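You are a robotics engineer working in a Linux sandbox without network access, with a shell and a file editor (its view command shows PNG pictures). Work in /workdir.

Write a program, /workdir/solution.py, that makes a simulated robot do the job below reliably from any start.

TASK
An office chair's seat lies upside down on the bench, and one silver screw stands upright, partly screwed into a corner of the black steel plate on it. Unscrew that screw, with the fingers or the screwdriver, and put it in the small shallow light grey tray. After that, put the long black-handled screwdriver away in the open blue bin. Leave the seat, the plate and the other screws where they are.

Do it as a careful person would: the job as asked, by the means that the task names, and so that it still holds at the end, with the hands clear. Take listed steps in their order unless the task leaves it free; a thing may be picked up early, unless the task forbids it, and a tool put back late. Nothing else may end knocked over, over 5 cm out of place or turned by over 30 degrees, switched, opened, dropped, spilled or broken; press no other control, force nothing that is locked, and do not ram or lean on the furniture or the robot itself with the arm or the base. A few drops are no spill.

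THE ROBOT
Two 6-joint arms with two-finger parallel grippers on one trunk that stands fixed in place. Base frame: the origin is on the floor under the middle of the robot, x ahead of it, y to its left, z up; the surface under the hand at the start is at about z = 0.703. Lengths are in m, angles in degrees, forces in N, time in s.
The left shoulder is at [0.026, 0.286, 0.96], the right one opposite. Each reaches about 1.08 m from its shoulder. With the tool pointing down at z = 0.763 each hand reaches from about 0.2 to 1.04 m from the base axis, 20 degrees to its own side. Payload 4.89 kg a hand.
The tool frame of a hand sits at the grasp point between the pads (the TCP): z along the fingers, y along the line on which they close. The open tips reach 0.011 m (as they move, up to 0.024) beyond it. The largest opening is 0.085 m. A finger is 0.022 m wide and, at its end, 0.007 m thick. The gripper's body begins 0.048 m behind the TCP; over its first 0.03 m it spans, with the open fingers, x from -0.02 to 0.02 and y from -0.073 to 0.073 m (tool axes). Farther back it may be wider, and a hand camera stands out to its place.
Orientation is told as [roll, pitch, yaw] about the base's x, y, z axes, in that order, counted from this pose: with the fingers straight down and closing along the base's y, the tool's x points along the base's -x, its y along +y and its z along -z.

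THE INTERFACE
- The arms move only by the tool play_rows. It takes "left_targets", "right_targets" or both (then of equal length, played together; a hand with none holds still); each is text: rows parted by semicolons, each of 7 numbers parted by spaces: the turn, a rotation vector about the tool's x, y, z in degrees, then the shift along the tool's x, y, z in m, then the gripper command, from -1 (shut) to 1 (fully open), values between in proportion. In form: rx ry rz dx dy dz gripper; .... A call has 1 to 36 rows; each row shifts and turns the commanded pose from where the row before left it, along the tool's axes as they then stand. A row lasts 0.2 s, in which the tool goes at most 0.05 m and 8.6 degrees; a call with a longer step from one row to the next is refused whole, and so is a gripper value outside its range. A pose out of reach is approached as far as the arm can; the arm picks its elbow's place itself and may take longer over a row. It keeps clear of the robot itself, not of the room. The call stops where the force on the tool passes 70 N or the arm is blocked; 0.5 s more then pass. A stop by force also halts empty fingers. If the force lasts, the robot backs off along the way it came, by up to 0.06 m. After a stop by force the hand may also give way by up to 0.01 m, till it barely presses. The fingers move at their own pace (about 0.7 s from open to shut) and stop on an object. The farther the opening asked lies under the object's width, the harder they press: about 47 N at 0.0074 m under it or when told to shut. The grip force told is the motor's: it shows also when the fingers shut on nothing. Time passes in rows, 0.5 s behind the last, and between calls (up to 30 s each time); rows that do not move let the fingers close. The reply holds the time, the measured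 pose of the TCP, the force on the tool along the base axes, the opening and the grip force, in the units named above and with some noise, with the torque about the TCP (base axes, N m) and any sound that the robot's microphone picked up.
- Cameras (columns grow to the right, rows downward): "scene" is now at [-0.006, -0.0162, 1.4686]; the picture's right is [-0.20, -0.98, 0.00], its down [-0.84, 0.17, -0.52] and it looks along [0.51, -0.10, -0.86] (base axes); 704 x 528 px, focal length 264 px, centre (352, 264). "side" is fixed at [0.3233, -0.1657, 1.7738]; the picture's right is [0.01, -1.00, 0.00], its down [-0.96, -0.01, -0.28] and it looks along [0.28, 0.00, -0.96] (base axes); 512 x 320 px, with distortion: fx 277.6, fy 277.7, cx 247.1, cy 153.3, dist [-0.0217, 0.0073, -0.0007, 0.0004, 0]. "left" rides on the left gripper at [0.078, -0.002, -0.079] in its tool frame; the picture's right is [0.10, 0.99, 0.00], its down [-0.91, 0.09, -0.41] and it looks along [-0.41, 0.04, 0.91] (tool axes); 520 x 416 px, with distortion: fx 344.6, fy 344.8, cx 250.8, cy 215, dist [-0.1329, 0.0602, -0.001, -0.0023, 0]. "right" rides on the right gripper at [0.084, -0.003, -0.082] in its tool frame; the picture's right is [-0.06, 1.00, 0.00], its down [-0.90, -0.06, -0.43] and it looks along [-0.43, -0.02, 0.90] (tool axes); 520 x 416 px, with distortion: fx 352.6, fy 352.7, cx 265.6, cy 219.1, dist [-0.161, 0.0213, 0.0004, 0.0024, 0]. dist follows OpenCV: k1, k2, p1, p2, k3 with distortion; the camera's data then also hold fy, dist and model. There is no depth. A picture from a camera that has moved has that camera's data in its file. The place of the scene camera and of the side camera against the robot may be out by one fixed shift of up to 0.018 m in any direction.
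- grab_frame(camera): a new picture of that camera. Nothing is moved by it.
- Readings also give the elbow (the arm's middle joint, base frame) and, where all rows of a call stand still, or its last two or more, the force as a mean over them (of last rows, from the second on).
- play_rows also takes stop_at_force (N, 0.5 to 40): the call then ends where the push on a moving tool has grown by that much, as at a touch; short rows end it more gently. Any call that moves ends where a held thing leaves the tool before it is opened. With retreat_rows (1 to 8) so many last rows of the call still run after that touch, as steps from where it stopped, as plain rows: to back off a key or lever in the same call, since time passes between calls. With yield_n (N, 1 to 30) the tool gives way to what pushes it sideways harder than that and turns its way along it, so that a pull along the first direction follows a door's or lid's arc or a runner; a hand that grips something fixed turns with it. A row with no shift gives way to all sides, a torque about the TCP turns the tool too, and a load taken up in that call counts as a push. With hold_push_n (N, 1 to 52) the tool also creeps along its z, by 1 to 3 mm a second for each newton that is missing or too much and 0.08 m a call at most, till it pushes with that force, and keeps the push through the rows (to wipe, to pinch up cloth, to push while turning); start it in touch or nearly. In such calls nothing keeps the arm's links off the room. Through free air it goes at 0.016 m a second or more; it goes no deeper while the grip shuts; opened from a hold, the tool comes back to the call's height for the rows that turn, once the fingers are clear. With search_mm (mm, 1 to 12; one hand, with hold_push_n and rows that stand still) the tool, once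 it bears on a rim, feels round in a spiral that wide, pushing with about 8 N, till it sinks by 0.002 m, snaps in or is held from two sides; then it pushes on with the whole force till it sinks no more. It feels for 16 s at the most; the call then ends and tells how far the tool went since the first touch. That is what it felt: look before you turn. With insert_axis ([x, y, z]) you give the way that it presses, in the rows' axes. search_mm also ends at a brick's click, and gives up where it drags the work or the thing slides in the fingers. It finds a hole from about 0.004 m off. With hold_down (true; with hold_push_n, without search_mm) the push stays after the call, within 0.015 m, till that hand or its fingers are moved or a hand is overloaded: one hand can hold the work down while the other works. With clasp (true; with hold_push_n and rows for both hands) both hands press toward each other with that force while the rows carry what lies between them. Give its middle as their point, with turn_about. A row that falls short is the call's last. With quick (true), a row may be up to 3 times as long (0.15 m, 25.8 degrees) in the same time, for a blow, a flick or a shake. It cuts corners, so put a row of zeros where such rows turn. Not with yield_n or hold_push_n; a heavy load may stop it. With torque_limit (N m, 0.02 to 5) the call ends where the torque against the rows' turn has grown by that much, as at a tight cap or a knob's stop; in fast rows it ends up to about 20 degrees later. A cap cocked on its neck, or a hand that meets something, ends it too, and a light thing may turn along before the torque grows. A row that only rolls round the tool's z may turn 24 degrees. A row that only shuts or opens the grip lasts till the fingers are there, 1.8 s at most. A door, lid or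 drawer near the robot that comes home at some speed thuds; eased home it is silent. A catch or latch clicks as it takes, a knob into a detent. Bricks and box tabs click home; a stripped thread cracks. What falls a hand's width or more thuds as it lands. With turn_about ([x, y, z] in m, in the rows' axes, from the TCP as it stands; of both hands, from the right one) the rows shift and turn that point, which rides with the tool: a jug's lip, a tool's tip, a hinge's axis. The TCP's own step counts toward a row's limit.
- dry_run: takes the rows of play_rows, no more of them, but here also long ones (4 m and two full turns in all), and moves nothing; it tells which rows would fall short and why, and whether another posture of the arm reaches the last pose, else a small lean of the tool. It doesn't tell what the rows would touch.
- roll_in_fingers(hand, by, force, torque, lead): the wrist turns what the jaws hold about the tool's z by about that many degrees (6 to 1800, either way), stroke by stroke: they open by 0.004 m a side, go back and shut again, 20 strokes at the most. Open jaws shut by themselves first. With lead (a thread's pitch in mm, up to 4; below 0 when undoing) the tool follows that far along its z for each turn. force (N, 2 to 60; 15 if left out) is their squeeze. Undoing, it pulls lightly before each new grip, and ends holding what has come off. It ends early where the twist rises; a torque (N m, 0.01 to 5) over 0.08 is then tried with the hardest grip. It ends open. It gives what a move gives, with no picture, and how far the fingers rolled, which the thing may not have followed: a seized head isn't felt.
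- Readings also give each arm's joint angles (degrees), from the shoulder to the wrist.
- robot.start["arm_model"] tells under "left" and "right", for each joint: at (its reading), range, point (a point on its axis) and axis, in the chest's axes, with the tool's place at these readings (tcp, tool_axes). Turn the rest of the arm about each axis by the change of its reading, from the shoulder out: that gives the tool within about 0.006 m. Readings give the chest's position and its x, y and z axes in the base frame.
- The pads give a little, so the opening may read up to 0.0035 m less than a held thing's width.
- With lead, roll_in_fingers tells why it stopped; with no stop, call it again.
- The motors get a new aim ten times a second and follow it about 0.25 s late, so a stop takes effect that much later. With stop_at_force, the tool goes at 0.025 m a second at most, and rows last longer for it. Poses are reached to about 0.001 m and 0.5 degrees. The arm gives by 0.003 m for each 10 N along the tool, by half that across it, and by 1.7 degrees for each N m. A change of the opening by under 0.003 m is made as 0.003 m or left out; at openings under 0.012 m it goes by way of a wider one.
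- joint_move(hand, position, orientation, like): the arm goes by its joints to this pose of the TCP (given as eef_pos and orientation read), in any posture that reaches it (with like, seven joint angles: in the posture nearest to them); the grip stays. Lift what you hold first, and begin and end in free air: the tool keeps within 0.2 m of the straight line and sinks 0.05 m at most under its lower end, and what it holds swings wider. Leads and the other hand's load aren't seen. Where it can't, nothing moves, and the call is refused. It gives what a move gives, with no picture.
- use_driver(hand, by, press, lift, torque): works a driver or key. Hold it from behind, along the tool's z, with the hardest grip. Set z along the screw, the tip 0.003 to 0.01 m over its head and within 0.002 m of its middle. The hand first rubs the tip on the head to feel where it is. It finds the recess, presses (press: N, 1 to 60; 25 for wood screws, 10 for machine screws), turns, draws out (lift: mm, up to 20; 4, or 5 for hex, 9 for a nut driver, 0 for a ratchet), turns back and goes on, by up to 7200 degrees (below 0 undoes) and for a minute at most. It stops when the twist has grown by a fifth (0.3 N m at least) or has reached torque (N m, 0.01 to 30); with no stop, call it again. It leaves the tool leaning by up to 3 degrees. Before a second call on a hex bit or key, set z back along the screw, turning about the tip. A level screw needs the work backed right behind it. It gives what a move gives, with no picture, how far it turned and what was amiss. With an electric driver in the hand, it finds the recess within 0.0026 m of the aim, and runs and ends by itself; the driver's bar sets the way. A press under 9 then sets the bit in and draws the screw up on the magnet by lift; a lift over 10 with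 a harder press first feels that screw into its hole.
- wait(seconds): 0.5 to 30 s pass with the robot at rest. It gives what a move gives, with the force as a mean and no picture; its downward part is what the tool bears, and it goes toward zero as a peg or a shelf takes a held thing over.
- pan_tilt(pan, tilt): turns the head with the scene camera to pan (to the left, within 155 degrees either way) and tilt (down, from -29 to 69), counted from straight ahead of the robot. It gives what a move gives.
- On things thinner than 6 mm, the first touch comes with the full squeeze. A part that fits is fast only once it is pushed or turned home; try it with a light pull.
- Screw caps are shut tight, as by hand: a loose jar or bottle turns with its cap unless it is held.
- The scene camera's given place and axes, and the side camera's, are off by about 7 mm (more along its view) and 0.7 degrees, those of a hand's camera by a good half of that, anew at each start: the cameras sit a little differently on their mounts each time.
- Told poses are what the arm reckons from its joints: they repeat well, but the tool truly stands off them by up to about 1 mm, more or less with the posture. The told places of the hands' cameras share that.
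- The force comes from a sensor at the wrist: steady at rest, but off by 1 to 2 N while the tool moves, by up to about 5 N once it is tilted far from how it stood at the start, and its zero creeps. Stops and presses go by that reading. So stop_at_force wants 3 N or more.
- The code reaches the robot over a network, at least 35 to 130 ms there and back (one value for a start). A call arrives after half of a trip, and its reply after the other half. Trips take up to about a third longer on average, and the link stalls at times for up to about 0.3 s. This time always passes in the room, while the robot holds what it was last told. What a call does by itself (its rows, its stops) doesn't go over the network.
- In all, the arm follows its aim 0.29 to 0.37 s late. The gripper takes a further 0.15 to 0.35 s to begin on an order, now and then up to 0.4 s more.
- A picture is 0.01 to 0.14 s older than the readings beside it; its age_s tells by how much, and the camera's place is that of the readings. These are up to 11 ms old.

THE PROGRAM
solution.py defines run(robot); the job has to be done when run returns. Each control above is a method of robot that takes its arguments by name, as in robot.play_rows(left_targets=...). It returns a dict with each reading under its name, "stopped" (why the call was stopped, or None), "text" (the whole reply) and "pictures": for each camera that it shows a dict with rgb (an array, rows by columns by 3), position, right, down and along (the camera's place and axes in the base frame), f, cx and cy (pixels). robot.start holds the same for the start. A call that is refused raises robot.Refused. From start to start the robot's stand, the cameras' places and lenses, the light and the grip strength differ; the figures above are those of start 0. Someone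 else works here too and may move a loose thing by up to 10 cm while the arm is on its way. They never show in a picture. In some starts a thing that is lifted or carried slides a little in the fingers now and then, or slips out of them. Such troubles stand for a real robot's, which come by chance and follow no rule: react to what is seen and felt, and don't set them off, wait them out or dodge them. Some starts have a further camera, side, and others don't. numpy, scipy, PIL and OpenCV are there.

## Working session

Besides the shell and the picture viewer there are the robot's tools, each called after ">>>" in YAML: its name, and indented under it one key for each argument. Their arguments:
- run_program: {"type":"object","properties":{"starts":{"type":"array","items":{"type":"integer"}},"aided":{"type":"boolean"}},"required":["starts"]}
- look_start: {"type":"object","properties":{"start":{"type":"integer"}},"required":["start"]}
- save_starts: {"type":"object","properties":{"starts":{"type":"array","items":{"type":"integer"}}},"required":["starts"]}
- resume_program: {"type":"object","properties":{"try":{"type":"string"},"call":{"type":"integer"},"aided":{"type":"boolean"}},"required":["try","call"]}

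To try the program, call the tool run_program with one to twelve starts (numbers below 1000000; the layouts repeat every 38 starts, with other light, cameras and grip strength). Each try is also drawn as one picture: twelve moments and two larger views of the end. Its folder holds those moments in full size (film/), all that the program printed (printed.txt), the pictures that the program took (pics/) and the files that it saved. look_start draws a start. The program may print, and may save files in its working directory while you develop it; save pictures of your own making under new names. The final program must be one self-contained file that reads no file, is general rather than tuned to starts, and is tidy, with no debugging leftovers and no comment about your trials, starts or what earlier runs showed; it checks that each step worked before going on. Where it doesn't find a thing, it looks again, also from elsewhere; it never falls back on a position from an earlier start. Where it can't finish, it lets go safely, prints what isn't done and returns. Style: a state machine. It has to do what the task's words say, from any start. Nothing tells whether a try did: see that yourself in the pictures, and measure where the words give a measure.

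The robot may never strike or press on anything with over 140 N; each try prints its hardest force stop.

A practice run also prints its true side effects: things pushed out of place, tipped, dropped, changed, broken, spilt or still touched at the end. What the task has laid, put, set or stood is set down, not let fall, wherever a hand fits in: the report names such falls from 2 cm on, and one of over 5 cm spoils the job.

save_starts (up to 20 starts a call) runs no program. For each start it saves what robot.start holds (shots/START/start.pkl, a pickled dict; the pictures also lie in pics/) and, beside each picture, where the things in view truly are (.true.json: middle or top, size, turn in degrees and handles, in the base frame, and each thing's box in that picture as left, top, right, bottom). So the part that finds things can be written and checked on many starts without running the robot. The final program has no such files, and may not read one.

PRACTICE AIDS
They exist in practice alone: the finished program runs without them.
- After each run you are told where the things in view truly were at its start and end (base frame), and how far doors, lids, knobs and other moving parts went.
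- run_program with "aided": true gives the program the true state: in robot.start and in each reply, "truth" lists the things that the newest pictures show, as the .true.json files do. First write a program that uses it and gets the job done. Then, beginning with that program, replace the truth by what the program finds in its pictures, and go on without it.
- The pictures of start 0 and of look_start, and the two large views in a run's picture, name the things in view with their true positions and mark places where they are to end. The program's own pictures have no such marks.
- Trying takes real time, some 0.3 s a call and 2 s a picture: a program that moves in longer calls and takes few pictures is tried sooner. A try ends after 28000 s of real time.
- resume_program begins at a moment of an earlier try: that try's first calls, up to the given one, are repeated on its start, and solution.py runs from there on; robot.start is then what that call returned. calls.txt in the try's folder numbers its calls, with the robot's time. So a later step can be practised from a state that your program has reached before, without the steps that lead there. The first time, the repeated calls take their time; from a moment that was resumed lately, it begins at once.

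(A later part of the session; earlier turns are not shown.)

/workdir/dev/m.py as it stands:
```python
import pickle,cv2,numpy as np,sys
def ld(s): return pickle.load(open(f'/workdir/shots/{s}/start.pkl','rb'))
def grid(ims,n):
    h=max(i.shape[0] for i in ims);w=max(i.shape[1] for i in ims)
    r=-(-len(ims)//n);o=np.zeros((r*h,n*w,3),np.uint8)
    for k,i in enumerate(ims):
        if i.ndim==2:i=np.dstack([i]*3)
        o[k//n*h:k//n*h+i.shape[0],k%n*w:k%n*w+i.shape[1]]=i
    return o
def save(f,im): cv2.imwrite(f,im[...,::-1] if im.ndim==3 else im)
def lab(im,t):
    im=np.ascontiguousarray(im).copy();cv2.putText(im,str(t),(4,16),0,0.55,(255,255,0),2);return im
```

View /workdir/v/a.png

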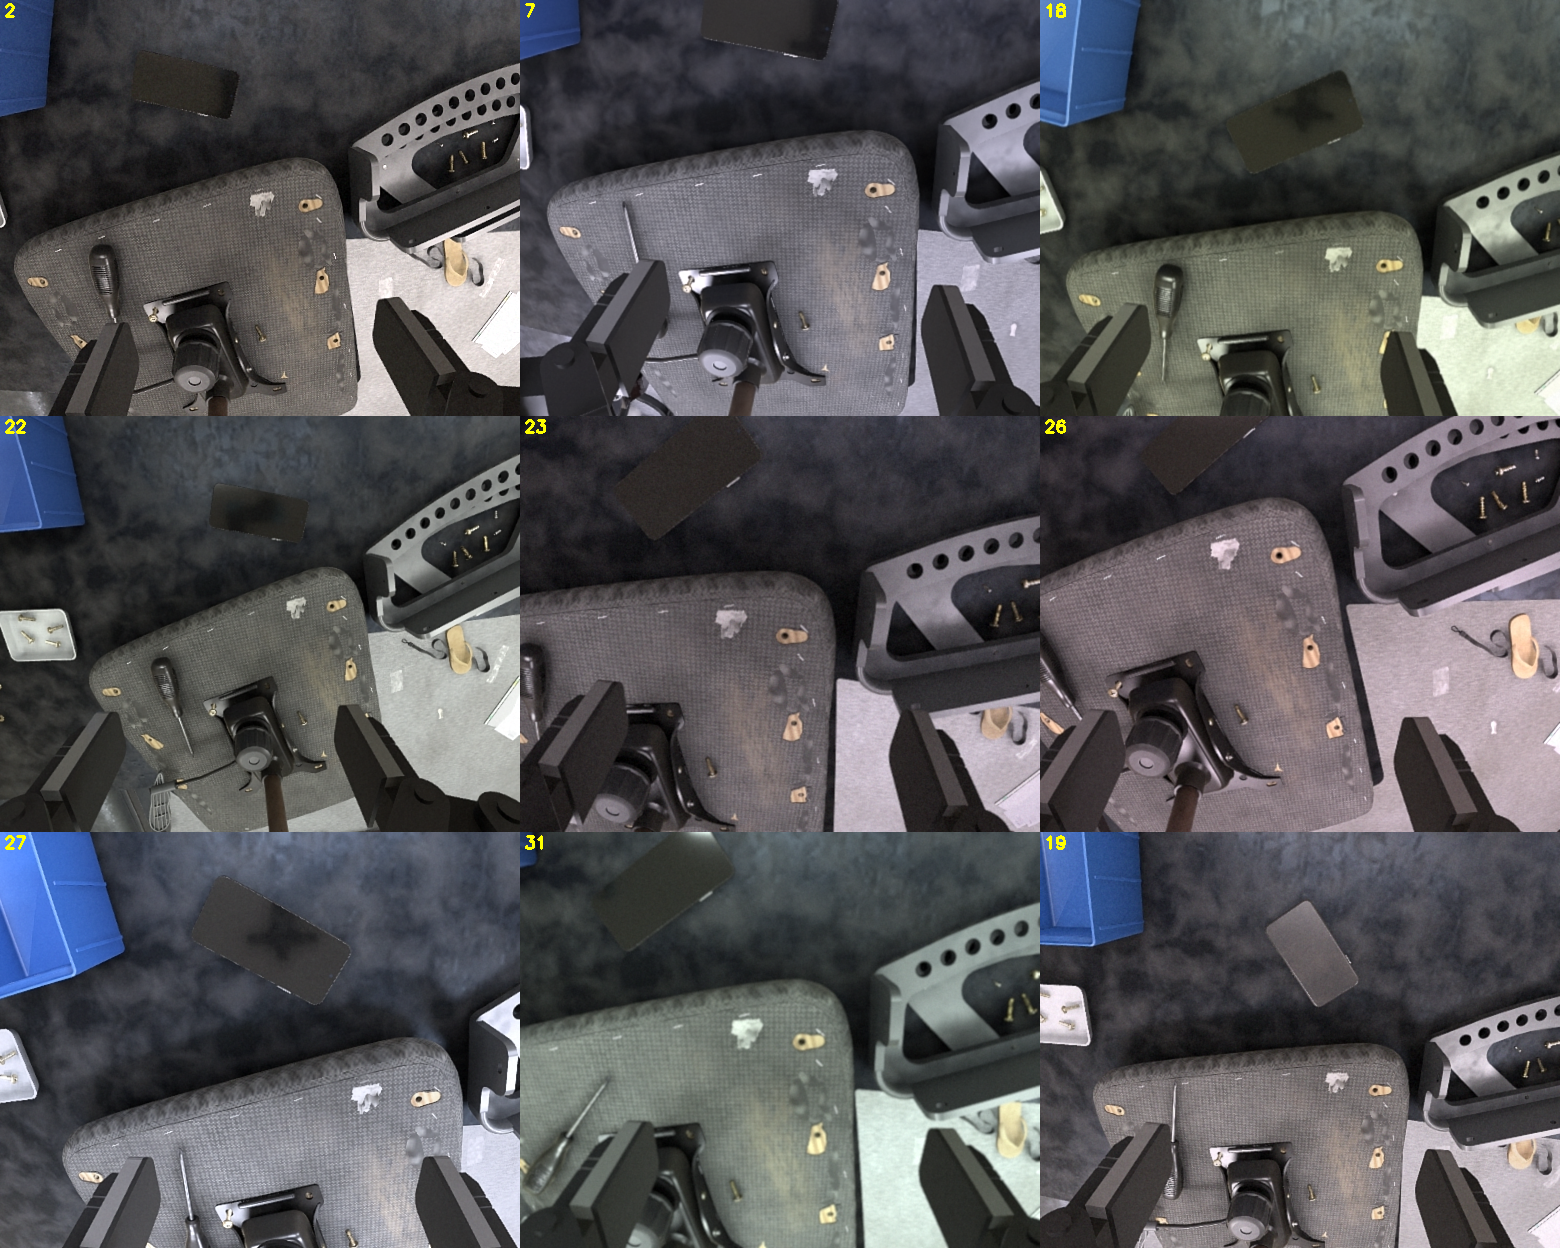

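View /workdir/v/b.png

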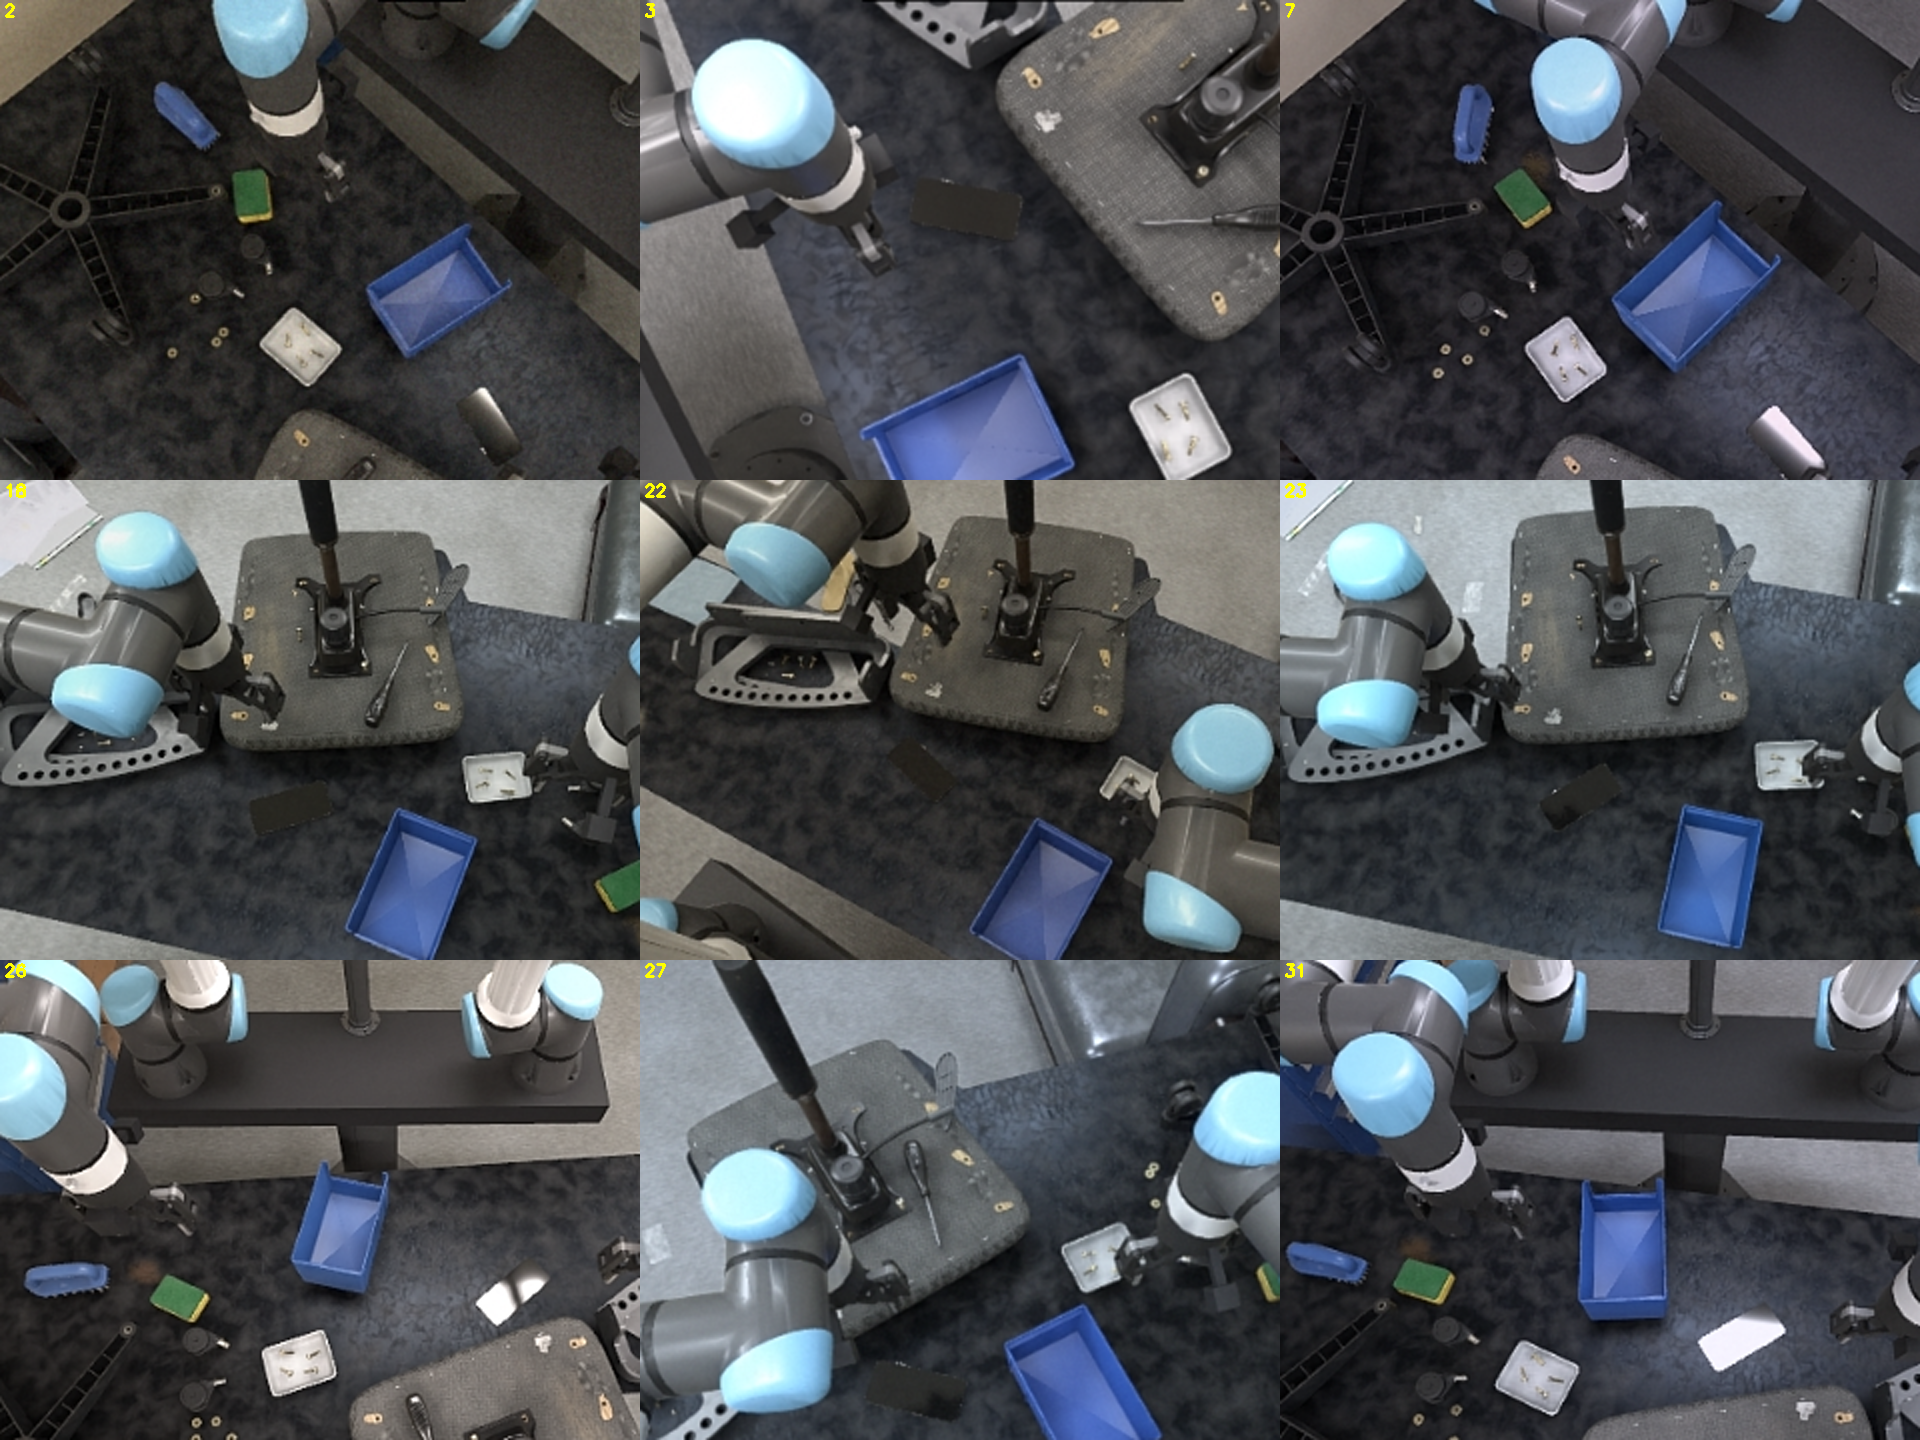

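```bash
cd /workdir; cat > dev/tab2.py <<'E'
import pickle,json,glob,numpy as np,cv2,os
np.set_printoptions(precision=3,suppress=True)
L=np.array([.06,.42]);R=np.array([.06,-.42])
for s in range(38):
    T=[]
    for f in glob.glob(f'shots/{s}/pics/*.true.json'): T+=json.load(open(f))['things']
    def g(n,c=lambda x:True):
        for x in T:
            if x['name']==n and c(x): return x
    sc=g('machine screw',lambda x:x['tilt']<10);tr=g('screw tray');dr=g('long cross-head screwdriver');kn=g('tilt tension knob');gl=g('gas lift outer tube')
    def d(x):
        if x is None: return '-'*32
        c=np.array(x['centre'][:2]);return '%6.3f %6.3f L%.3f R%.3f %4d'%(*c,np.linalg.norm(c-L),np.linalg.norm(c-R),x.get('yaw',0))
    ex=''
    if kn and gl:
        u=np.array(gl['centre'][:2])-kn['centre'][:2];n=np.linalg.norm(u);u/=n;v=np.array([-u[1],u[0]])
        ex='seat %.0f n %.3f'%(np.degrees(np.arctan2(u[1],u[0])),n)
        if sc: e=np.array(sc['centre'][:2])-gl['centre'][:2];ex+=' %.3f %.3f'%(e@u,e@v)
    if sc: ex+=' top %.3f'%(sc['foot_top_z'][1]-g('blue parts bin')['foot_top_z'][0])
    print('%2d'%s,'scr',d(sc),'| tray',d(tr),'| drv',d(dr),ex)
E
python3 dev/tab2.py
```

```text
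 0 scr -------------------------------- | tray -------------------------------- | drv  0.888  0.012 L0.923 R0.934  175 
 1 scr -------------------------------- | tray -------------------------------- | drv  0.848  0.150 L0.833 R0.973 -176 
 2 scr  0.857  0.132 L0.847 R0.969  -77 | tray  0.682 -0.166 L0.855 R0.672  -88 | drv  0.852  0.073 L0.865 R0.933  176 seat 12 n 0.088 -0.138 -0.051 top 0.099
 3 scr -------------------------------- | tray -------------------------------- | drv  0.924  0.049 L0.940 R0.983  -27 
 4 scr  0.852  0.279 L0.804 R1.056  -68 | tray  0.736 -0.066 L0.833 R0.763  -82 | drv  0.870  0.226 L0.833 R1.036    1 seat 22 n 0.088 -0.138 -0.051 top 0.099
 5 scr -------------------------------- | tray  0.709 -0.089 L0.825 R0.729  -88 | drv  0.848  0.183 L0.823 R0.992  -27 
 6 scr -------------------------------- | tray  0.744 -0.178 L0.909 R0.726  -82 | drv  0.922  0.097 L0.921 R1.005  170 
 7 scr  0.882  0.159 L0.862 R1.005  -76 | tray  0.704 -0.157 L0.865 R0.696 -101 | drv  0.875  0.093 L0.878 R0.963    4 seat 14 n 0.088 -0.137 -0.052 top 0.100
 8 scr -------------------------------- | tray  0.689 -0.202 L0.885 R0.666  -87 | drv  0.869  0.031 L0.898 R0.926  -30 
 9 scr -------------------------------- | tray  0.761 -0.203 L0.938 R0.734  -88 | drv  0.946  0.056 L0.958 R1.006  175 
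10 scr -------------------------------- | tray -------------------------------- | drv  0.876  0.148 L0.860 R0.994 -155 
11 scr  0.875  0.259 L0.831 R1.061  -71 | tray -------------------------------- | drv  0.901  0.195 L0.871 R1.042 -170  top 0.099
12 scr -------------------------------- | tray -------------------------------- | drv  0.902  0.029 L0.928 R0.954 -177 
13 scr -------------------------------- | tray  0.766 -0.071 L0.860 R0.788  -98 | drv  0.901  0.185 L0.873 R1.036 -177 seat 21 n 0.088
14 scr -------------------------------- | tray  0.694 -0.200 L0.887 R0.671  -93 | drv  0.860  0.066 L0.875 R0.936 -167 
15 scr -------------------------------- | tray  0.686 -0.198 L0.880 R0.664  -89 | drv  0.866  0.060 L0.883 R0.938 -175 
16 scr -------------------------------- | tray  0.728 -0.111 L0.853 R0.736  -73 | drv  0.841  0.158 L0.824 R0.972 -158 seat 22 n 0.088
17 scr -------------------------------- | tray  0.676 -0.280 L0.932 R0.632 -103 | drv  0.855 -0.055 L0.926 R0.875  -36 
18 scr  0.847  0.179 L0.823 R0.989  -75 | tray  0.692 -0.131 L0.838 R0.695  -72 | drv  0.826  0.121 L0.822 R0.938  172 seat 15 n 0.088 -0.138 -0.052 top 0.099
19 scr -------------------------------- | tray  0.716 -0.213 L0.912 R0.688  -88 | drv  0.880  0.012 L0.916 R0.927   -5 
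20 scr -------------------------------- | tray  0.716 -0.135 L0.859 R0.715  -81 | drv  0.856  0.114 L0.853 R0.959 -175 seat 19 n 0.088
21 scr -------------------------------- | tray -------------------------------- | drv -------------------------------- 
22 scr  0.847  0.291 L0.798 R1.061  -68 | tray  0.731 -0.033 L0.810 R0.775  -89 | drv  0.856  0.229 L0.819 R1.027 -171 seat 22 n 0.087 -0.137 -0.051 top 0.100
23 scr -------------------------------- | tray  0.752 -0.194 L0.925 R0.728  -81 | drv  0.932  0.033 L0.954 R0.983  170 seat 11 n 0.089
24 scr -------------------------------- | tray  0.740 -0.252 L0.956 R0.700  -96 | drv  0.929 -0.033 L0.980 R0.951  -16 
25 scr -------------------------------- | tray  0.661 -0.221 L0.879 R0.633  -89 | drv  0.877  0.009 L0.915 R0.923 -171 
26 scr  0.862  0.211 L0.829 R1.020  -70 | tray -------------------------------- | drv  0.889  0.140 L0.875 R1.000 -161 seat 20 n 0.087 -0.138 -0.051 top 0.100
27 scr  0.870  0.154 L0.853 R0.993  -73 | tray  0.702 -0.173 L0.874 R0.688  -82 | drv  0.874  0.108 L0.872 R0.970    1 seat 17 n 0.088 -0.138 -0.052 top 0.099
28 scr -------------------------------- | tray  0.720 -0.137 L0.864 R0.718  -69 | drv  0.855  0.137 L0.844 R0.971 -180 
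29 scr -------------------------------- | tray  0.726 -0.200 L0.910 R0.701 -108 | drv  0.915  0.022 L0.943 R0.962  -23 
30 scr -------------------------------- | tray -------------------------------- | drv  0.939  0.053 L0.953 R0.998 -162 
31 scr -------------------------------- | tray  0.705 -0.270 L0.945 R0.662 -112 | drv  0.883 -0.007 L0.927 R0.921  -40 seat 11 n 0.088
32 scr -------------------------------- | tray  0.684 -0.217 L0.892 R0.656  -81 | drv  0.870  0.009 L0.908 R0.917   15 
33 scr -------------------------------- | tray -------------------------------- | drv  0.864  0.180 L0.839 R1.003 -170 
34 scr -------------------------------- | tray  0.724 -0.166 L0.886 R0.711 -110 | drv  0.884  0.087 L0.889 R0.967 -171 
35 scr -------------------------------- | tray -------------------------------- | drv  0.873  0.110 L0.870 R0.970  170 
36 scr -------------------------------- | tray  0.726 -0.178 L0.895 R0.709  -88 | drv  0.907  0.052 L0.923 R0.970  162 
37 scr -------------------------------- | tray -------------------------------- | drv  0.895  0.045 L0.915 R0.956  172 
```

```bash
cd /workdir; cat > dev/lib0.py <<'E'
import numpy as np, cv2, pickle
from scipy.spatial.transform import Rotation as Rot
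np.set_printoptions(precision=4,suppress=True,linewidth=200)
DOWN=np.diag([-1.,1.,-1.])
def rz(a): return Rot.from_euler('z',a,degrees=True).as_matrix()
def ry(a): return Rot.from_euler('y',a,degrees=True).as_matrix()
def rx(a): return Rot.from_euler('x',a,degrees=True).as_matrix()
def att(yaw=0,lean=0,roll=0): return rz(yaw)@ry(-lean)@rx(roll)@DOWN
class Bot:
    def __init__(s,robot):
        s.r=robot;s.last=robot.start;s.grip={h:float(np.clip(robot.start[h+'_opening']/0.085*2-1,-1,1)) for h in('left','right')};s.log=[]
    def pose(s,h):
        return np.array(s.last[h+'_eef_pos']),Rot.from_euler('xyz',s.last[h+'_orientation'],degrees=True).as_matrix()@DOWN
    def rows(s,h,way,step=.04,turn=8):
        p,R=s.pose(h);out=[]
        for w in way:
            q,Q=np.array(w[0],float),w[1];g=w[2] if len(w)>2 else s.grip[h]
            s.grip[h]=g
            rv=Rot.from_matrix(R.T@Q).as_rotvec(degrees=True)
            n=max(1,int(np.ceil(max(np.linalg.norm(q-p)/step,np.linalg.norm(rv)/turn))))
            d=(q-p)/n
            for i in range(n):
                out.append([*(rv/n),*(R.T@d),g]);R=R@Rot.from_rotvec(rv/n,degrees=True).as_matrix()
            p=q
        return out
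    def play(s,h,rows,**kw):
        for i in range(0,len(rows),36):
            s.last=s.r.play_rows(**{h+'_targets':'; '.join(' '.join('%.5f'%v for v in r) for r in rows[i:i+36])},**kw)
            if s.last['stopped']: print('STOP',s.last['stopped']);break
        return s.last
    def go(s,h,*way,step=.04,turn=8,**kw): return s.play(h,s.rows(h,way,step,turn),**kw)
    def jaw(s,h,w,n=1):
        s.grip[h]=float(np.clip(w/0.085*2-1,-1,1));return s.play(h,[[0]*6+[s.grip[h]]]*n)
    def pic(s,c,tag=''):
        r=s.r.grab_frame(camera=c)
        s.log.append(dict(tag=tag,cam=c,pic=r['pictures'][c],truth=r.get('truth'),read={k:v for k,v in s.last.items() if k not in('pictures','truth','text')}));return r
    def st(s,h,t=''):
        l=s.last;print(t,'t',l['time'],l[h+'_eef_pos'],l[h+'_orientation'],'F',l[h+'_ft_force'],'M',l[h+'_moment'],'op',l[h+'_opening'],l[h+'_gripper_force'],l[h+'_joint angles'])
    def dump(s): pickle.dump(s.log,open('log.pkl','wb'))
def find(T,n,c=lambda x:True):
    if isinstance(T,dict): T=T['things']
    for x in T:
        if x['name']==n and c(x): return x
E
cat dev/lib0.py > solution.py; cat >> solution.py <<'E'
def run(robot):
    b=Bot(robot)
    r=b.go('left',([.74,.15,1.05],att(-15)))
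    print(r['text']);print(list(r['pictures']),r.keys())
    r=b.pic('left','over');print(r['text'],r.keys());T=r['truth'];print(T)
    sc=find(T,'machine screw',lambda x:x['tilt']<10)
    top=np.array([*sc['centre'][:2],sc['foot_top_z'][1]])
    print(robot.pan_tilt(pan=5,tilt=45)['text']);b.pic('scene')
    for yaw,lean,h in((-15,0,.15),(-15,15,.10),(-15,15,.05),(20,15,.05),(50,15,.05),(20,15,.025)):
        R=att(yaw,lean);b.go('left',(top-R[:,2]*h,R));b.st('left',(top-R[:,2]*h));b.pic('left')
    b.pic('scene');b.pic('side')
    R=att(70,45);b.go('right',([.72,-.25,.98],R));b.st('right');b.pic('right')
    R=att(70,55);b.go('right',([.78,-.08,.93],R));b.st('right');b.pic('right')
    print(robot.dry_run(left_targets='0 0 0 -0.3 0 0 1'))
    b.jaw('left',.022);b.st('left');b.pic('left');b.pic('right')
    b.jaw('left',.0);b.st('left');b.pic('left');b.pic('right')
    b.dump()
E
```

```text
(no output)
```

>>> run_program:
  starts: [2]
  aided: true

```text
start 2: the program ran to its end; ended at 25 s after 29 calls; force stops 0; side effects: the hand isn't clear of screw; picture: runs/004_start2/film.png
truly, at the start (base frame, m): long cross-head screwdriver middle [0.852, 0.073, 0.789], turned 176.0 degrees; blue parts bin middle [0.44, -0.036, 0.765], turned -105.0 degrees; gas lift outer tube middle [0.981, 0.212, 1.092], slid to -0.0 (shut 0.0, open 0.1); tilt tension knob middle [0.895, 0.193, 0.86], turned to 0.0 degrees (shut 0.0, open 720.0); castor wheel middle [0.603, -0.366, 0.743], turned to -0.0 degrees (shut 0.0, open 360.0); chair castor middle [0.612, -0.347, 0.725], turned -33.0 degrees; gas lift middle [0.981, 0.212, 0.91], turned -93.0 degrees; machine screw middle [0.857, 0.132, 0.786], turned -77.0 degrees; machine screw middle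 [0.652, -0.186, 0.71], turned -29.0 degrees; castor wheel middle [0.602, -0.368, 0.71], turned to 0.1 degrees (shut 0.0, open 360.0); mobile phone middle [0.551, 0.204, 0.705], turned -17.0 degrees; castor wheel middle [0.709, -0.37, 0.743], turned to -0.0 degrees (shut 0.0, open 360.0); machine screw middle [0.688, -0.196, 0.71], turned -27.0 degrees; machine screw middle [0.671, -0.135, 0.71], turned -147.0 degrees; screw tray middle [0.682, -0.166, 0.712], turned -88.0 degrees; machine screw middle [0.914, 0.283, 0.781], turned 93.0 degrees
truly, at the end (base frame, m): long cross-head screwdriver middle [0.852, 0.073, 0.789], turned 176.0 degrees; blue parts bin middle [0.44, -0.036, 0.765], turned -105.0 degrees; machine screw middle [0.857, 0.132, 0.786], turned -77.0 degrees; tilt tension knob middle [0.895, 0.193, 0.86], turned to 0.0 degrees (shut 0.0, open 720.0); tilt housing middle [0.938, 0.203, 0.806], turned to -0.0 degrees (shut 0.0, open 10.0); chair tilt mechanism middle [0.957, 0.207, 0.796], turned -77.0 degrees; chair seat middle [0.952, 0.205, 0.744], turned -77.0 degrees; machine screw middle [0.914, 0.283, 0.781], turned 93.0 degrees; gas lift middle [0.981, 0.212, 0.91], turned -93.0 degrees; seat height lever middle [1.023, 0.008, 0.821], turned to -0.0 degrees (shut 0.0, open 9.0); screw tray middle [0.682, -0.166, 0.712], turned -88.0 degrees; gas lift outer tube middle [0.981, 0.212, 1.092], slid to -0.0 (shut 0.0, open 0.1); mobile phone middle [0.551, 0.204, 0.705], turned -17.0 degrees; castor wheel middle [0.709, -0.37, 0.743], turned to -0.0 degrees (shut 0.0, open 360.0); chair castor middle [0.704, -0.35, 0.725], turned 7.0 degrees; castor wheel middle [0.71, -0.372, 0.71], turned to 0.1 degrees (shut 0.0, open 360.0)
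truly, parts that move: gas lift outer tube slides from 0 (shut) to 100 (open) mm: -0 at the start, -0 to -0 on the way, -0 at the end; tilt tension knob turns from 0 (shut) to 720 (open) degrees: 0 at the start, 0 to 0 on the way, 0 at the end; castor wheel turns from 0 (shut) to 360 (open) degrees: -0 at the start, -0 to -0 on the way, -0 at the end; castor wheel turns from 0 (shut) to 360 (open) degrees: 0.1 at the start, 0.1 to 0.1 on the way, 0.1 at the end; castor wheel turns from 0 (shut) to 360 (open) degrees: -0 at the start, -0 to -0 on the way, -0 at the end; tilt housing turns from 0 (shut) to 10 (open) degrees: -0 at the start, -0 to -0 on the way, -0 at the end; seat height lever turns from 0 (shut) to 9 (open) degrees: -0 at the start, -0 to -0 on the way, -0 at the end; castor wheel turns from 0 (shut) to 360 (open) degrees: -0 at the start, -0 to -0 on the way, -0 at the end
0, 'tilt': 0, 'foot_top_z': [0.772, 0.8]}, {'name': 'tilt tension knob', 'centre': [0.895, 0.193, 0.86], 'handles': [[0.895, 0.193, 0.864]], 'moves': 'turns', 'axis': [0.0, 0.0, -1.0], 'pivot': [0.895, 0.193, 0.864], 'now': 0.0, 'shut_open': [0.0, 720.0]}, {'name': 'tilt housing', 'centre': [0.938, 0.203, 0.806], 'moves': 'turns', 'axis': [-0.22, 0.97, 0.0], 'pivot': [0.979, 0.212, 0.802], 'now': -0.0, 'shut_open': [0.0, 10.0]}, {'name': 'chair tilt mechanism', 'centre': [0.957, 0.207, 0.796], 'size': [0.191, 0.258, 0.04], 'yaw': -77.0, 'tilt': 0, 'foot_top_z': [0.776, 0.815]}, {'name': 'chair seat', 'centre': [0.952, 0.205, 0.744], 'size': [0.499, 0.532, 0.087], 'yaw': -77.0, 'tilt': 0, 'foot_top_z': [0.701, 0.787]}, {'name': 'gas lift', 'centre': [0.981, 0.212, 0.91], 'size': [0.028, 0.028, 0.18], 'yaw': -93.0, 'tilt': 0, 'foot_top_z': [0.82, 1.0]}, {'name': 'seat height lever', 'centre':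 [1.023, 0.008, 0.821], 'handles': [[1.065, -0.021, 0.819]], 'moves': 'turns', 'axis': [0.97, 0.22, 0.0], 'pivot': [0.952, 0.175, 0.807], 'now': -0.0, 'shut_open': [0.0, 9.0]}, {'name': 'screw tray', 'centre': [0.682, -0.166, 0.712], 'size': [0.13, 0.1, 0.022], 'yaw': -88.0, 'tilt': 0, 'foot_top_z': [0.701, 0.723]}, {'name': 'gas lift outer tube', 'centre': [0.981, 0.212, 1.092], 'moves': 'slides', 'axis': [0.0, 0.0, -1.0], 'now': -0.0, 'shut_open': [0.0, 0.1]}, {'name': 'mobile phone', 'centre': [0.551, 0.204, 0.705], 'size': [0.068, 0.143, 0.009], 'yaw': -17.0, 'tilt': 0, 'foot_top_z': [0.701, 0.71]}, {'name': 'castor wheel', 'centre': [0.709, -0.37, 0.743], 'moves': 'turns', 'axis': [-0.03, 0.05, 1.0], 'pivot': [0.709, -0.37, 0.742], 'now': -0.0, 'shut_open': [0.0, 360.0]}, {'name': 'chair castor', 'centre': [0.704, -0.35, 0.725], 'size': [0.05, 0.021, 0.073], 'yaw': 7.0, 'tilt': 87, 'foot_top_z': [0.712, 0.738]}, {'name': 'castor wheel', 'centre': [0.71, -0.372, 0.71], 'moves': 'turns', 'axis': [-0.03, 0.05, 1.0], 'pivot': [0.71, -0.372, 0.71], 'now': 0.1, 'shut_open': [0.0, 360.0]}, {'name': 'castor wheel', 'centre': [0.867, -0.422, 0.804], 'moves': 'turns', 'axis': [1.0, -0.05, 0.0], 'pivot': [0.868, -0.422, 0.804], 'now': 0.0, 'shut_open': [0.0, 360.0]}], 'pictures': {}}
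 t 22.4 [0.851, 0.1292, 0.8242] [-0.2, -14.9, 20.0] F [0.3, -0.2, -0.2] M [0.03, 0.02, 0.04] op 0.0215 0.1 [13.3, 52.9, 0.0, 64.5, 130.0, 98.0, 32.5]
 t 24.2 [0.851, 0.1291, 0.8242] [-0.2, -14.9, 20.0] F [0.3, -0.2, -0.3] M [0.04, 0.03, 0.04] op 0.0 26.6 [13.3, 52.9, 0.0, 64.5, 130.0, 98.0, 32.5]
```

```bash
cd /workdir; ls -R runs/004_start2; cut -c1-900 runs/004_start2/printed.txt; cat runs/004_start2/calls.txt | cut -c1-200
```

```text
runs/004_start2:
calls.txt
film
film.png
log.pkl
pics
printed.txt
solution.py

runs/004_start2/film:
00_0s.png
01_4s.png
02_4s.png
03_9s.png
04_9s.png
05_15s.png
06_15s.png
07_15s.png
08_15s.png
09_20s.png
10_20s.png
11_25s.png

runs/004_start2/pics:
000_left.json
000_left.png
000_right.json
000_right.png
000_scene.json
000_scene.png
000_side.json
000_side.png
002_left.json
002_left.png
004_scene.json
004_scene.png
006_left.json
006_left.png
008_left.json
008_left.png
011_left.json
011_left.png
013_left.json
013_left.png
015_left.json
015_left.png
018_left.json
018_left.png
019_scene.json
019_scene.png
020_side.json
020_side.png
022_right.json
022_right.png
025_right.json
025_right.png
028_left.json
028_left.png
029_right.json
029_right.png
031_left.json
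031_left.png
032_right.json
032_right.png
time: 2.0
left_eef_pos: [0.7404, 0.15, 1.0499]
left_orientation: [0.0, 0.1, -15.1]
left_ft_force: [-0.1, 0.2, 0.5]
left_moment: [-0.01, -0.01, -0.01]
left_opening: 0.0853
left_gripper_force: 0.1
left_joint angles: [11.1, 32.6, 0.0, 61.1, 93.6, 90.0, -4.0]
left_elbow: [0.284, 0.3691, 1.318]
right_eef_pos: [0.5064, -0.2411, 1.089]
right_orientation: [0.0, 0.0, 0.0]
right_ft_force: [-0.2, 0.0, 0.0]
right_moment: [0.01, -0.02, 0.0]
right_opening: 0.0853
right_gripper_force: 0.0
right_joint angles: [5.7, -3.6, 0.0, 101.4, 97.8, 90.0, 5.7]
right_elbow: [0.0331, -0.4158, 1.3839]
left joints allow a turn about the tool's z of: [170.0, -180.0]
chest position: [0.0002, 0.0001, 0.9599]
chest axes: [[1.0, -0.0001, 0.0001], [0.0001, 1.0, -0.0001], [-0.0001, 0.0001, 1.0]]
head pan, tilt: [-7.1, 53.9]
[] dict_keys(['stopped', 'text', 'time', 'left_eef_pos', 'left_orientation', 'left_ft_force', 'left_moment', 'left_opening', 'left_gripper_force', 'left_joint angles', 'left_elbow', 'right_eef_pos', 'right_orientation', 'right_ft_force', 'right_moment', 'right_opening', 'right_gripper_force', 'right_joint angles', 'right_elbow', "left joints allow a turn about the tool's z of", 'chest position', 'chest axes', 'head pan, tilt', 'truth', 'pictures'])
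taken dict_keys(['stopped', 'text', 'taken', 'truth', 'pictures'])
[{'name': 'long cross-head screwdriver', 'centre': [0.852, 0.073, 0.789], 'size': [0.034, 0.034, 0.217], 'yaw': 176.0, 'tilt': 88, 'foot_top_z': [0.768, 0.81]}, {'name': 'blue parts bin', 'centre': [0.44, -0.036, 0.765], 'size': [0.139, 0.222, 0.129], 'yaw': -105.0, 'tilt': 0, 'foot_top_z': [0.701, 0.829], 'handles': [[0.335, -0.009, 0.767]]}, {'name': 'tilt tension knob', 'centre': [0.895, 0.193, 0.86], 'handles': [[0.895, 0.193, 0.864]], 'moves': 'turns', 'axis': [0.0, 0.0, -1.0], 'pivot': [0.895, 0.193, 0.864], 'now': 0.0, 'shut_open': [0.0, 720.0]}, {'name': 'gas lift outer tube', 'centre': [0.981, 0.212, 1.092], 'moves': 'slides', 'axis': [0.0, 0.0, -1.0], 'now': -0.0, 'shut_open': [0.0, 0.1]}, {'name': 'gas lift', 'centre': [0.981, 0.212, 0.91], 'size': [0.028, 0.028, 0.18], 'yaw': -93.0, 'tilt': 0, 'foot_top_z': [0.82, 1.0]}, {'name': 'machine screw', 'centre': [0.857, 0.132, 0.78
time: 3.4
left_eef_pos: [0.7404, 0.15, 1.05]
left_orientation: [0.0, 0.1, -15.0]
left_ft_force: [-0.1, -0.1, 0.4]
left_moment: [0.02, -0.01, 0.0]
left_opening: 0.0853
left_gripper_force: 0.1
left_joint angles: [11.1, 32.6, 0.0, 61.2, 93.7, 90.0, -3.9]
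left_elbow: [0.283, 0.3688, 1.318]
right_eef_pos: [0.5064, -0.2409, 1.089]
right_orientation: [0.0, 0.0, 0.0]
right_ft_force: [-0.2, -0.1, 0.2]
right_moment: [0.02, -0.03, 0.0]
right_opening: 0.0853
right_gripper_force: 0.0
right_joint angles: [5.7, -3.6, 0.0, 101.4, 97.8, 90.0, 5.7]
right_elbow: [0.0331, -0.4158, 1.3839]
chest position: [0.0002, 0.0, 0.9599]
chest axes: [[1.0, 0.0, 0.0], [0.0, 1.0, 0.0], [0.0, 0.0, 1.0]]
head pan, tilt: [4.9, 45.1]
[0.857 0.132 0.95 ] t 5.9 [0.8568, 0.1323, 0.9517] [0.0, 0.1, -15.0] F [0.2, -0.1, -0.1] M [0.01, 0.05, 0.01] op 0.0853 0.2 [10.8, 54.4, 0.0, 37.7, 91.9, 90.0, -4.3]
[0.832  0.1387 0.8966] t 8.1 [0.8329, 0.1374, 0.895] [0.1, -15.3, -15.0] F [0.8, -0.4, -0.1] M [0.06, 0.12, 0.04] op 0.0853 0.0 [10.4, 43.9, 0.0, 70.8, 130.0, 88.9, -4.5]
[0.8445 0.1353 0.8483] t 9.3 [0.844, 0.1351, 0.8487] [0.0, -14.8, -14.9] F [-1.7, -0.7, 0.4] M [0.03, -0.04, 0.08] op 0.0855 0.1 [10.4, 48.5, 0.0, 69.6, 132.8, 88.8, -4.4]
[0.8448 0.1276 0.8483] t 11.2 [0.845, 0.1276, 0.848] [-0.4, -15.2, 20.2] F [0.8, -0.2, 0.0] M [0.03, 0.1, 0.05] op 0.0853 0.0 [13.6, 50.5, 0.0, 65.4, 128.8, 98.1, 32.8]
[0.8487 0.1221 0.8483] t 13.1 [0.8487, 0.123, 0.8486] [0.1, -15.1, 49.9] F [0.9, 0.3, 0.0] M [-0.07, 0.11, 0.04] op 0.0853 0.1 [15.4, 54.5, 0.0, 55.7, 116.5, 103.8, 64.5]
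[0.8509 0.1298 0.8241] t 14.8 [0.8509, 0.1292, 0.8245] [-0.2, -14.9, 19.9] F [0.6, -0.2, 0.0] M [0.02, 0.07, 0.03] op 0.0853 0.2 [13.3, 52.8, 0.0, 64.6, 130.0, 98.0, 32.3]
 t 18.4 [0.7199, -0.2499, 0.9797] [-0.1, -44.8, 69.9] F [2.1, 0.7, -0.2] M [0.01, 0.14, 0.23] op 0.0853 0.0 [-11.9, 22.1, 0.0, 101.4, 131.7, 45.7, -78.5]
 t 20.2 [0.7791, -0.0788, 0.931] [-0.1, -55.0, 70.3] F [2.9, 0.9, -0.5] M [0.05, 0.14, 0.36] op 0.0853 0.1 [1.8, 40.3, 0.0, 91.4, 159.5, 40.4, -55.4]
{'stopped': None, 'text': 'left hand would fall short: row 1 (row 1: joint 3 at its end (1 is at the shoulder); short by 0.138 m and 0.0 degrees; no clear posture reaches the last pose from here)', 'left hand would fall short': 'row 1 (row 1: joint 3 at its end (1 is at the shoulder); short by 0.138 m and 0.0 degrees; no clear posture reaches the last pose from here)', 'truth': [{'name': 'long cross-head screwdriver', 'centre': [0.852, 0.073, 0.789], 'size': [0.034, 0.034, 0.217], 'yaw': 176.0, 'tilt': 88, 'foot_top_z': [0.768, 0.81]}, {'name': 'blue parts bin', 'centre': [0.44, -0.036, 0.765], 'size': [0.139, 0.222, 0.129], 'yaw': -105.0, 'tilt': 0, 'foot_top_z': [0.701, 0.829], 'handles': [[0.335, -0.009, 0.767]]}, {'name': 'machine screw', 'centre': [0.857, 0.132, 0.786], 'size': [0.014, 0.013, 0.029], 'yaw': -77.0, 'tilt': 0, 'foot_top_z': [0.772, 0.8]}, {'name': 'tilt tension knob',
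 t 22.4 [0.851, 0.1292, 0.8242] [-0.2, -14.9, 20.0] F [0.3, -0.2, -0.2] M [0.03, 0.02, 0.04] op 0.0215 0.1 [13.3, 52.9, 0.0, 64.5, 130.0, 98.0, 32.5]
 t 24.2 [0.851, 0.1291, 0.8242] [-0.2, -14.9, 20.0] F [0.3, -0.2, -0.3] M [0.04, 0.03, 0.04] op 0.0 26.6 [13.3, 52.9, 0.0, 64.5, 130.0, 98.0, 32.5]
1 2.0 s play_rows
2 2.1 s grab_frame
3 3.4 s pan_tilt
4 3.5 s grab_frame
5 5.9 s play_rows
6 6.0 s grab_frame
7 8.1 s play_rows
8 8.2 s grab_frame
9 9.3 s play_rows
10 9.4 s grab_frame
11 11.2 s play_rows
12 11.3 s grab_frame
13 13.1 s play_rows
14 13.2 s grab_frame
15 14.8 s play_rows
16 14.9 s grab_frame
17 15.1 s grab_frame
18 15.2 s grab_frame
19 18.4 s play_rows
20 18.5 s grab_frame
21 20.2 s play_rows
22 20.4 s grab_frame
23 20.5 s dry_run
24 22.4 s play_rows
25 22.6 s grab_frame
26 22.7 s grab_frame
27 24.2 s play_rows
28 24.4 s grab_frame
29 24.5 s grab_frame
```

View /workdir/runs/004_start2/film.png

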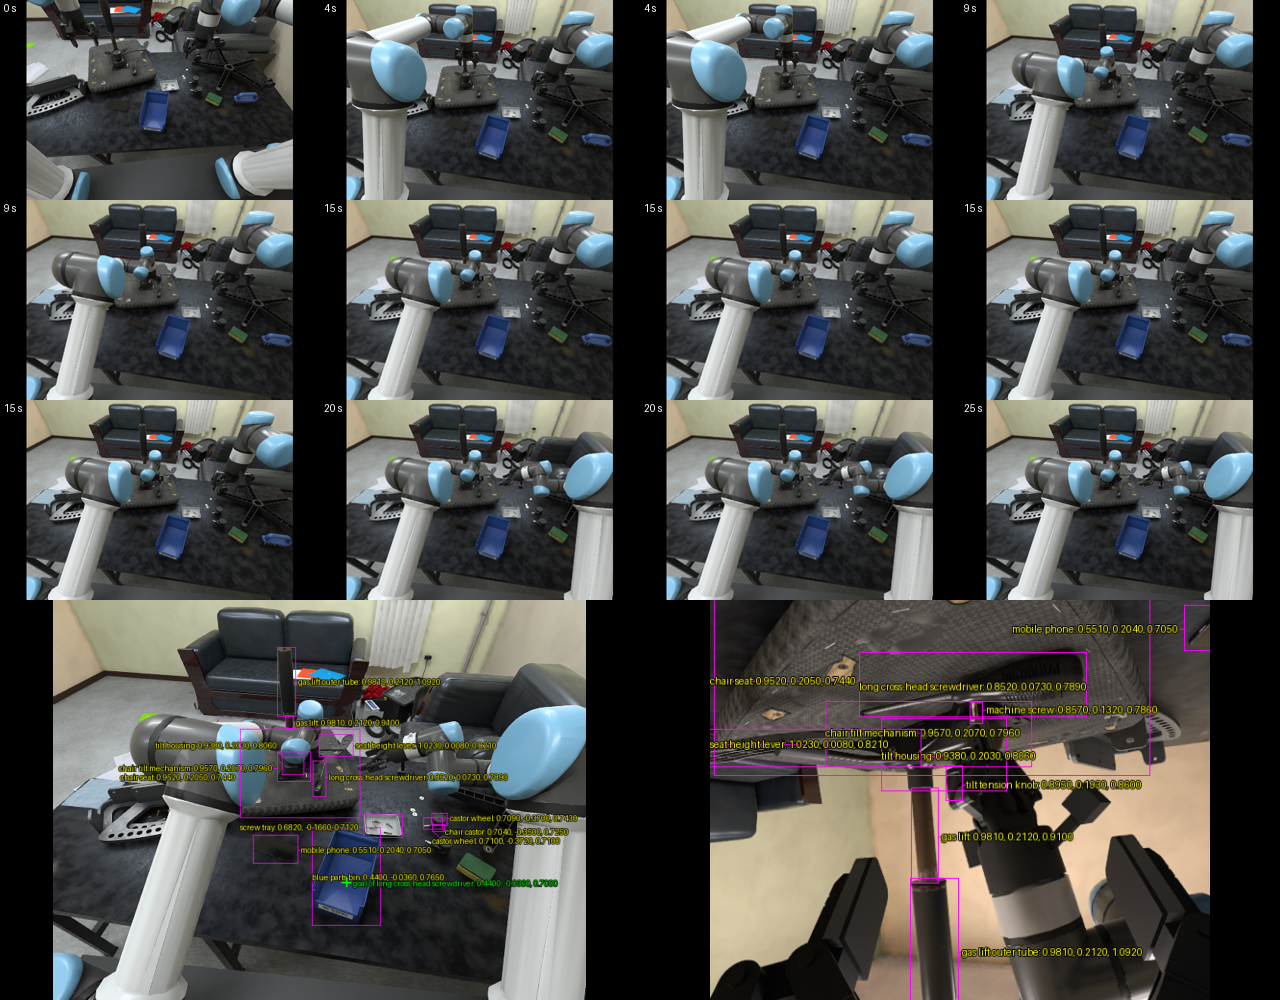

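```bash
cd /workdir/dev; python3 -c "
from m import *
L=pickle.load(open('../runs/004_start2/log.pkl','rb'))
save('../v/a.png',grid([lab(l['pic']['rgb'],i) for i,l in enumerate(L) if l['cam']=='left'],3))
save('../v/b.png',grid([lab(cv2.resize((255*(l['pic']['rgb'][::-1,::-1]/255)**.6).astype('uint8'),None,fx=1.7,fy=1.7,interpolation=cv2.INTER_CUBIC),i) for i,l in enumerate(L) if l['cam']=='right'],2))
"
```

```text
(no output)
```

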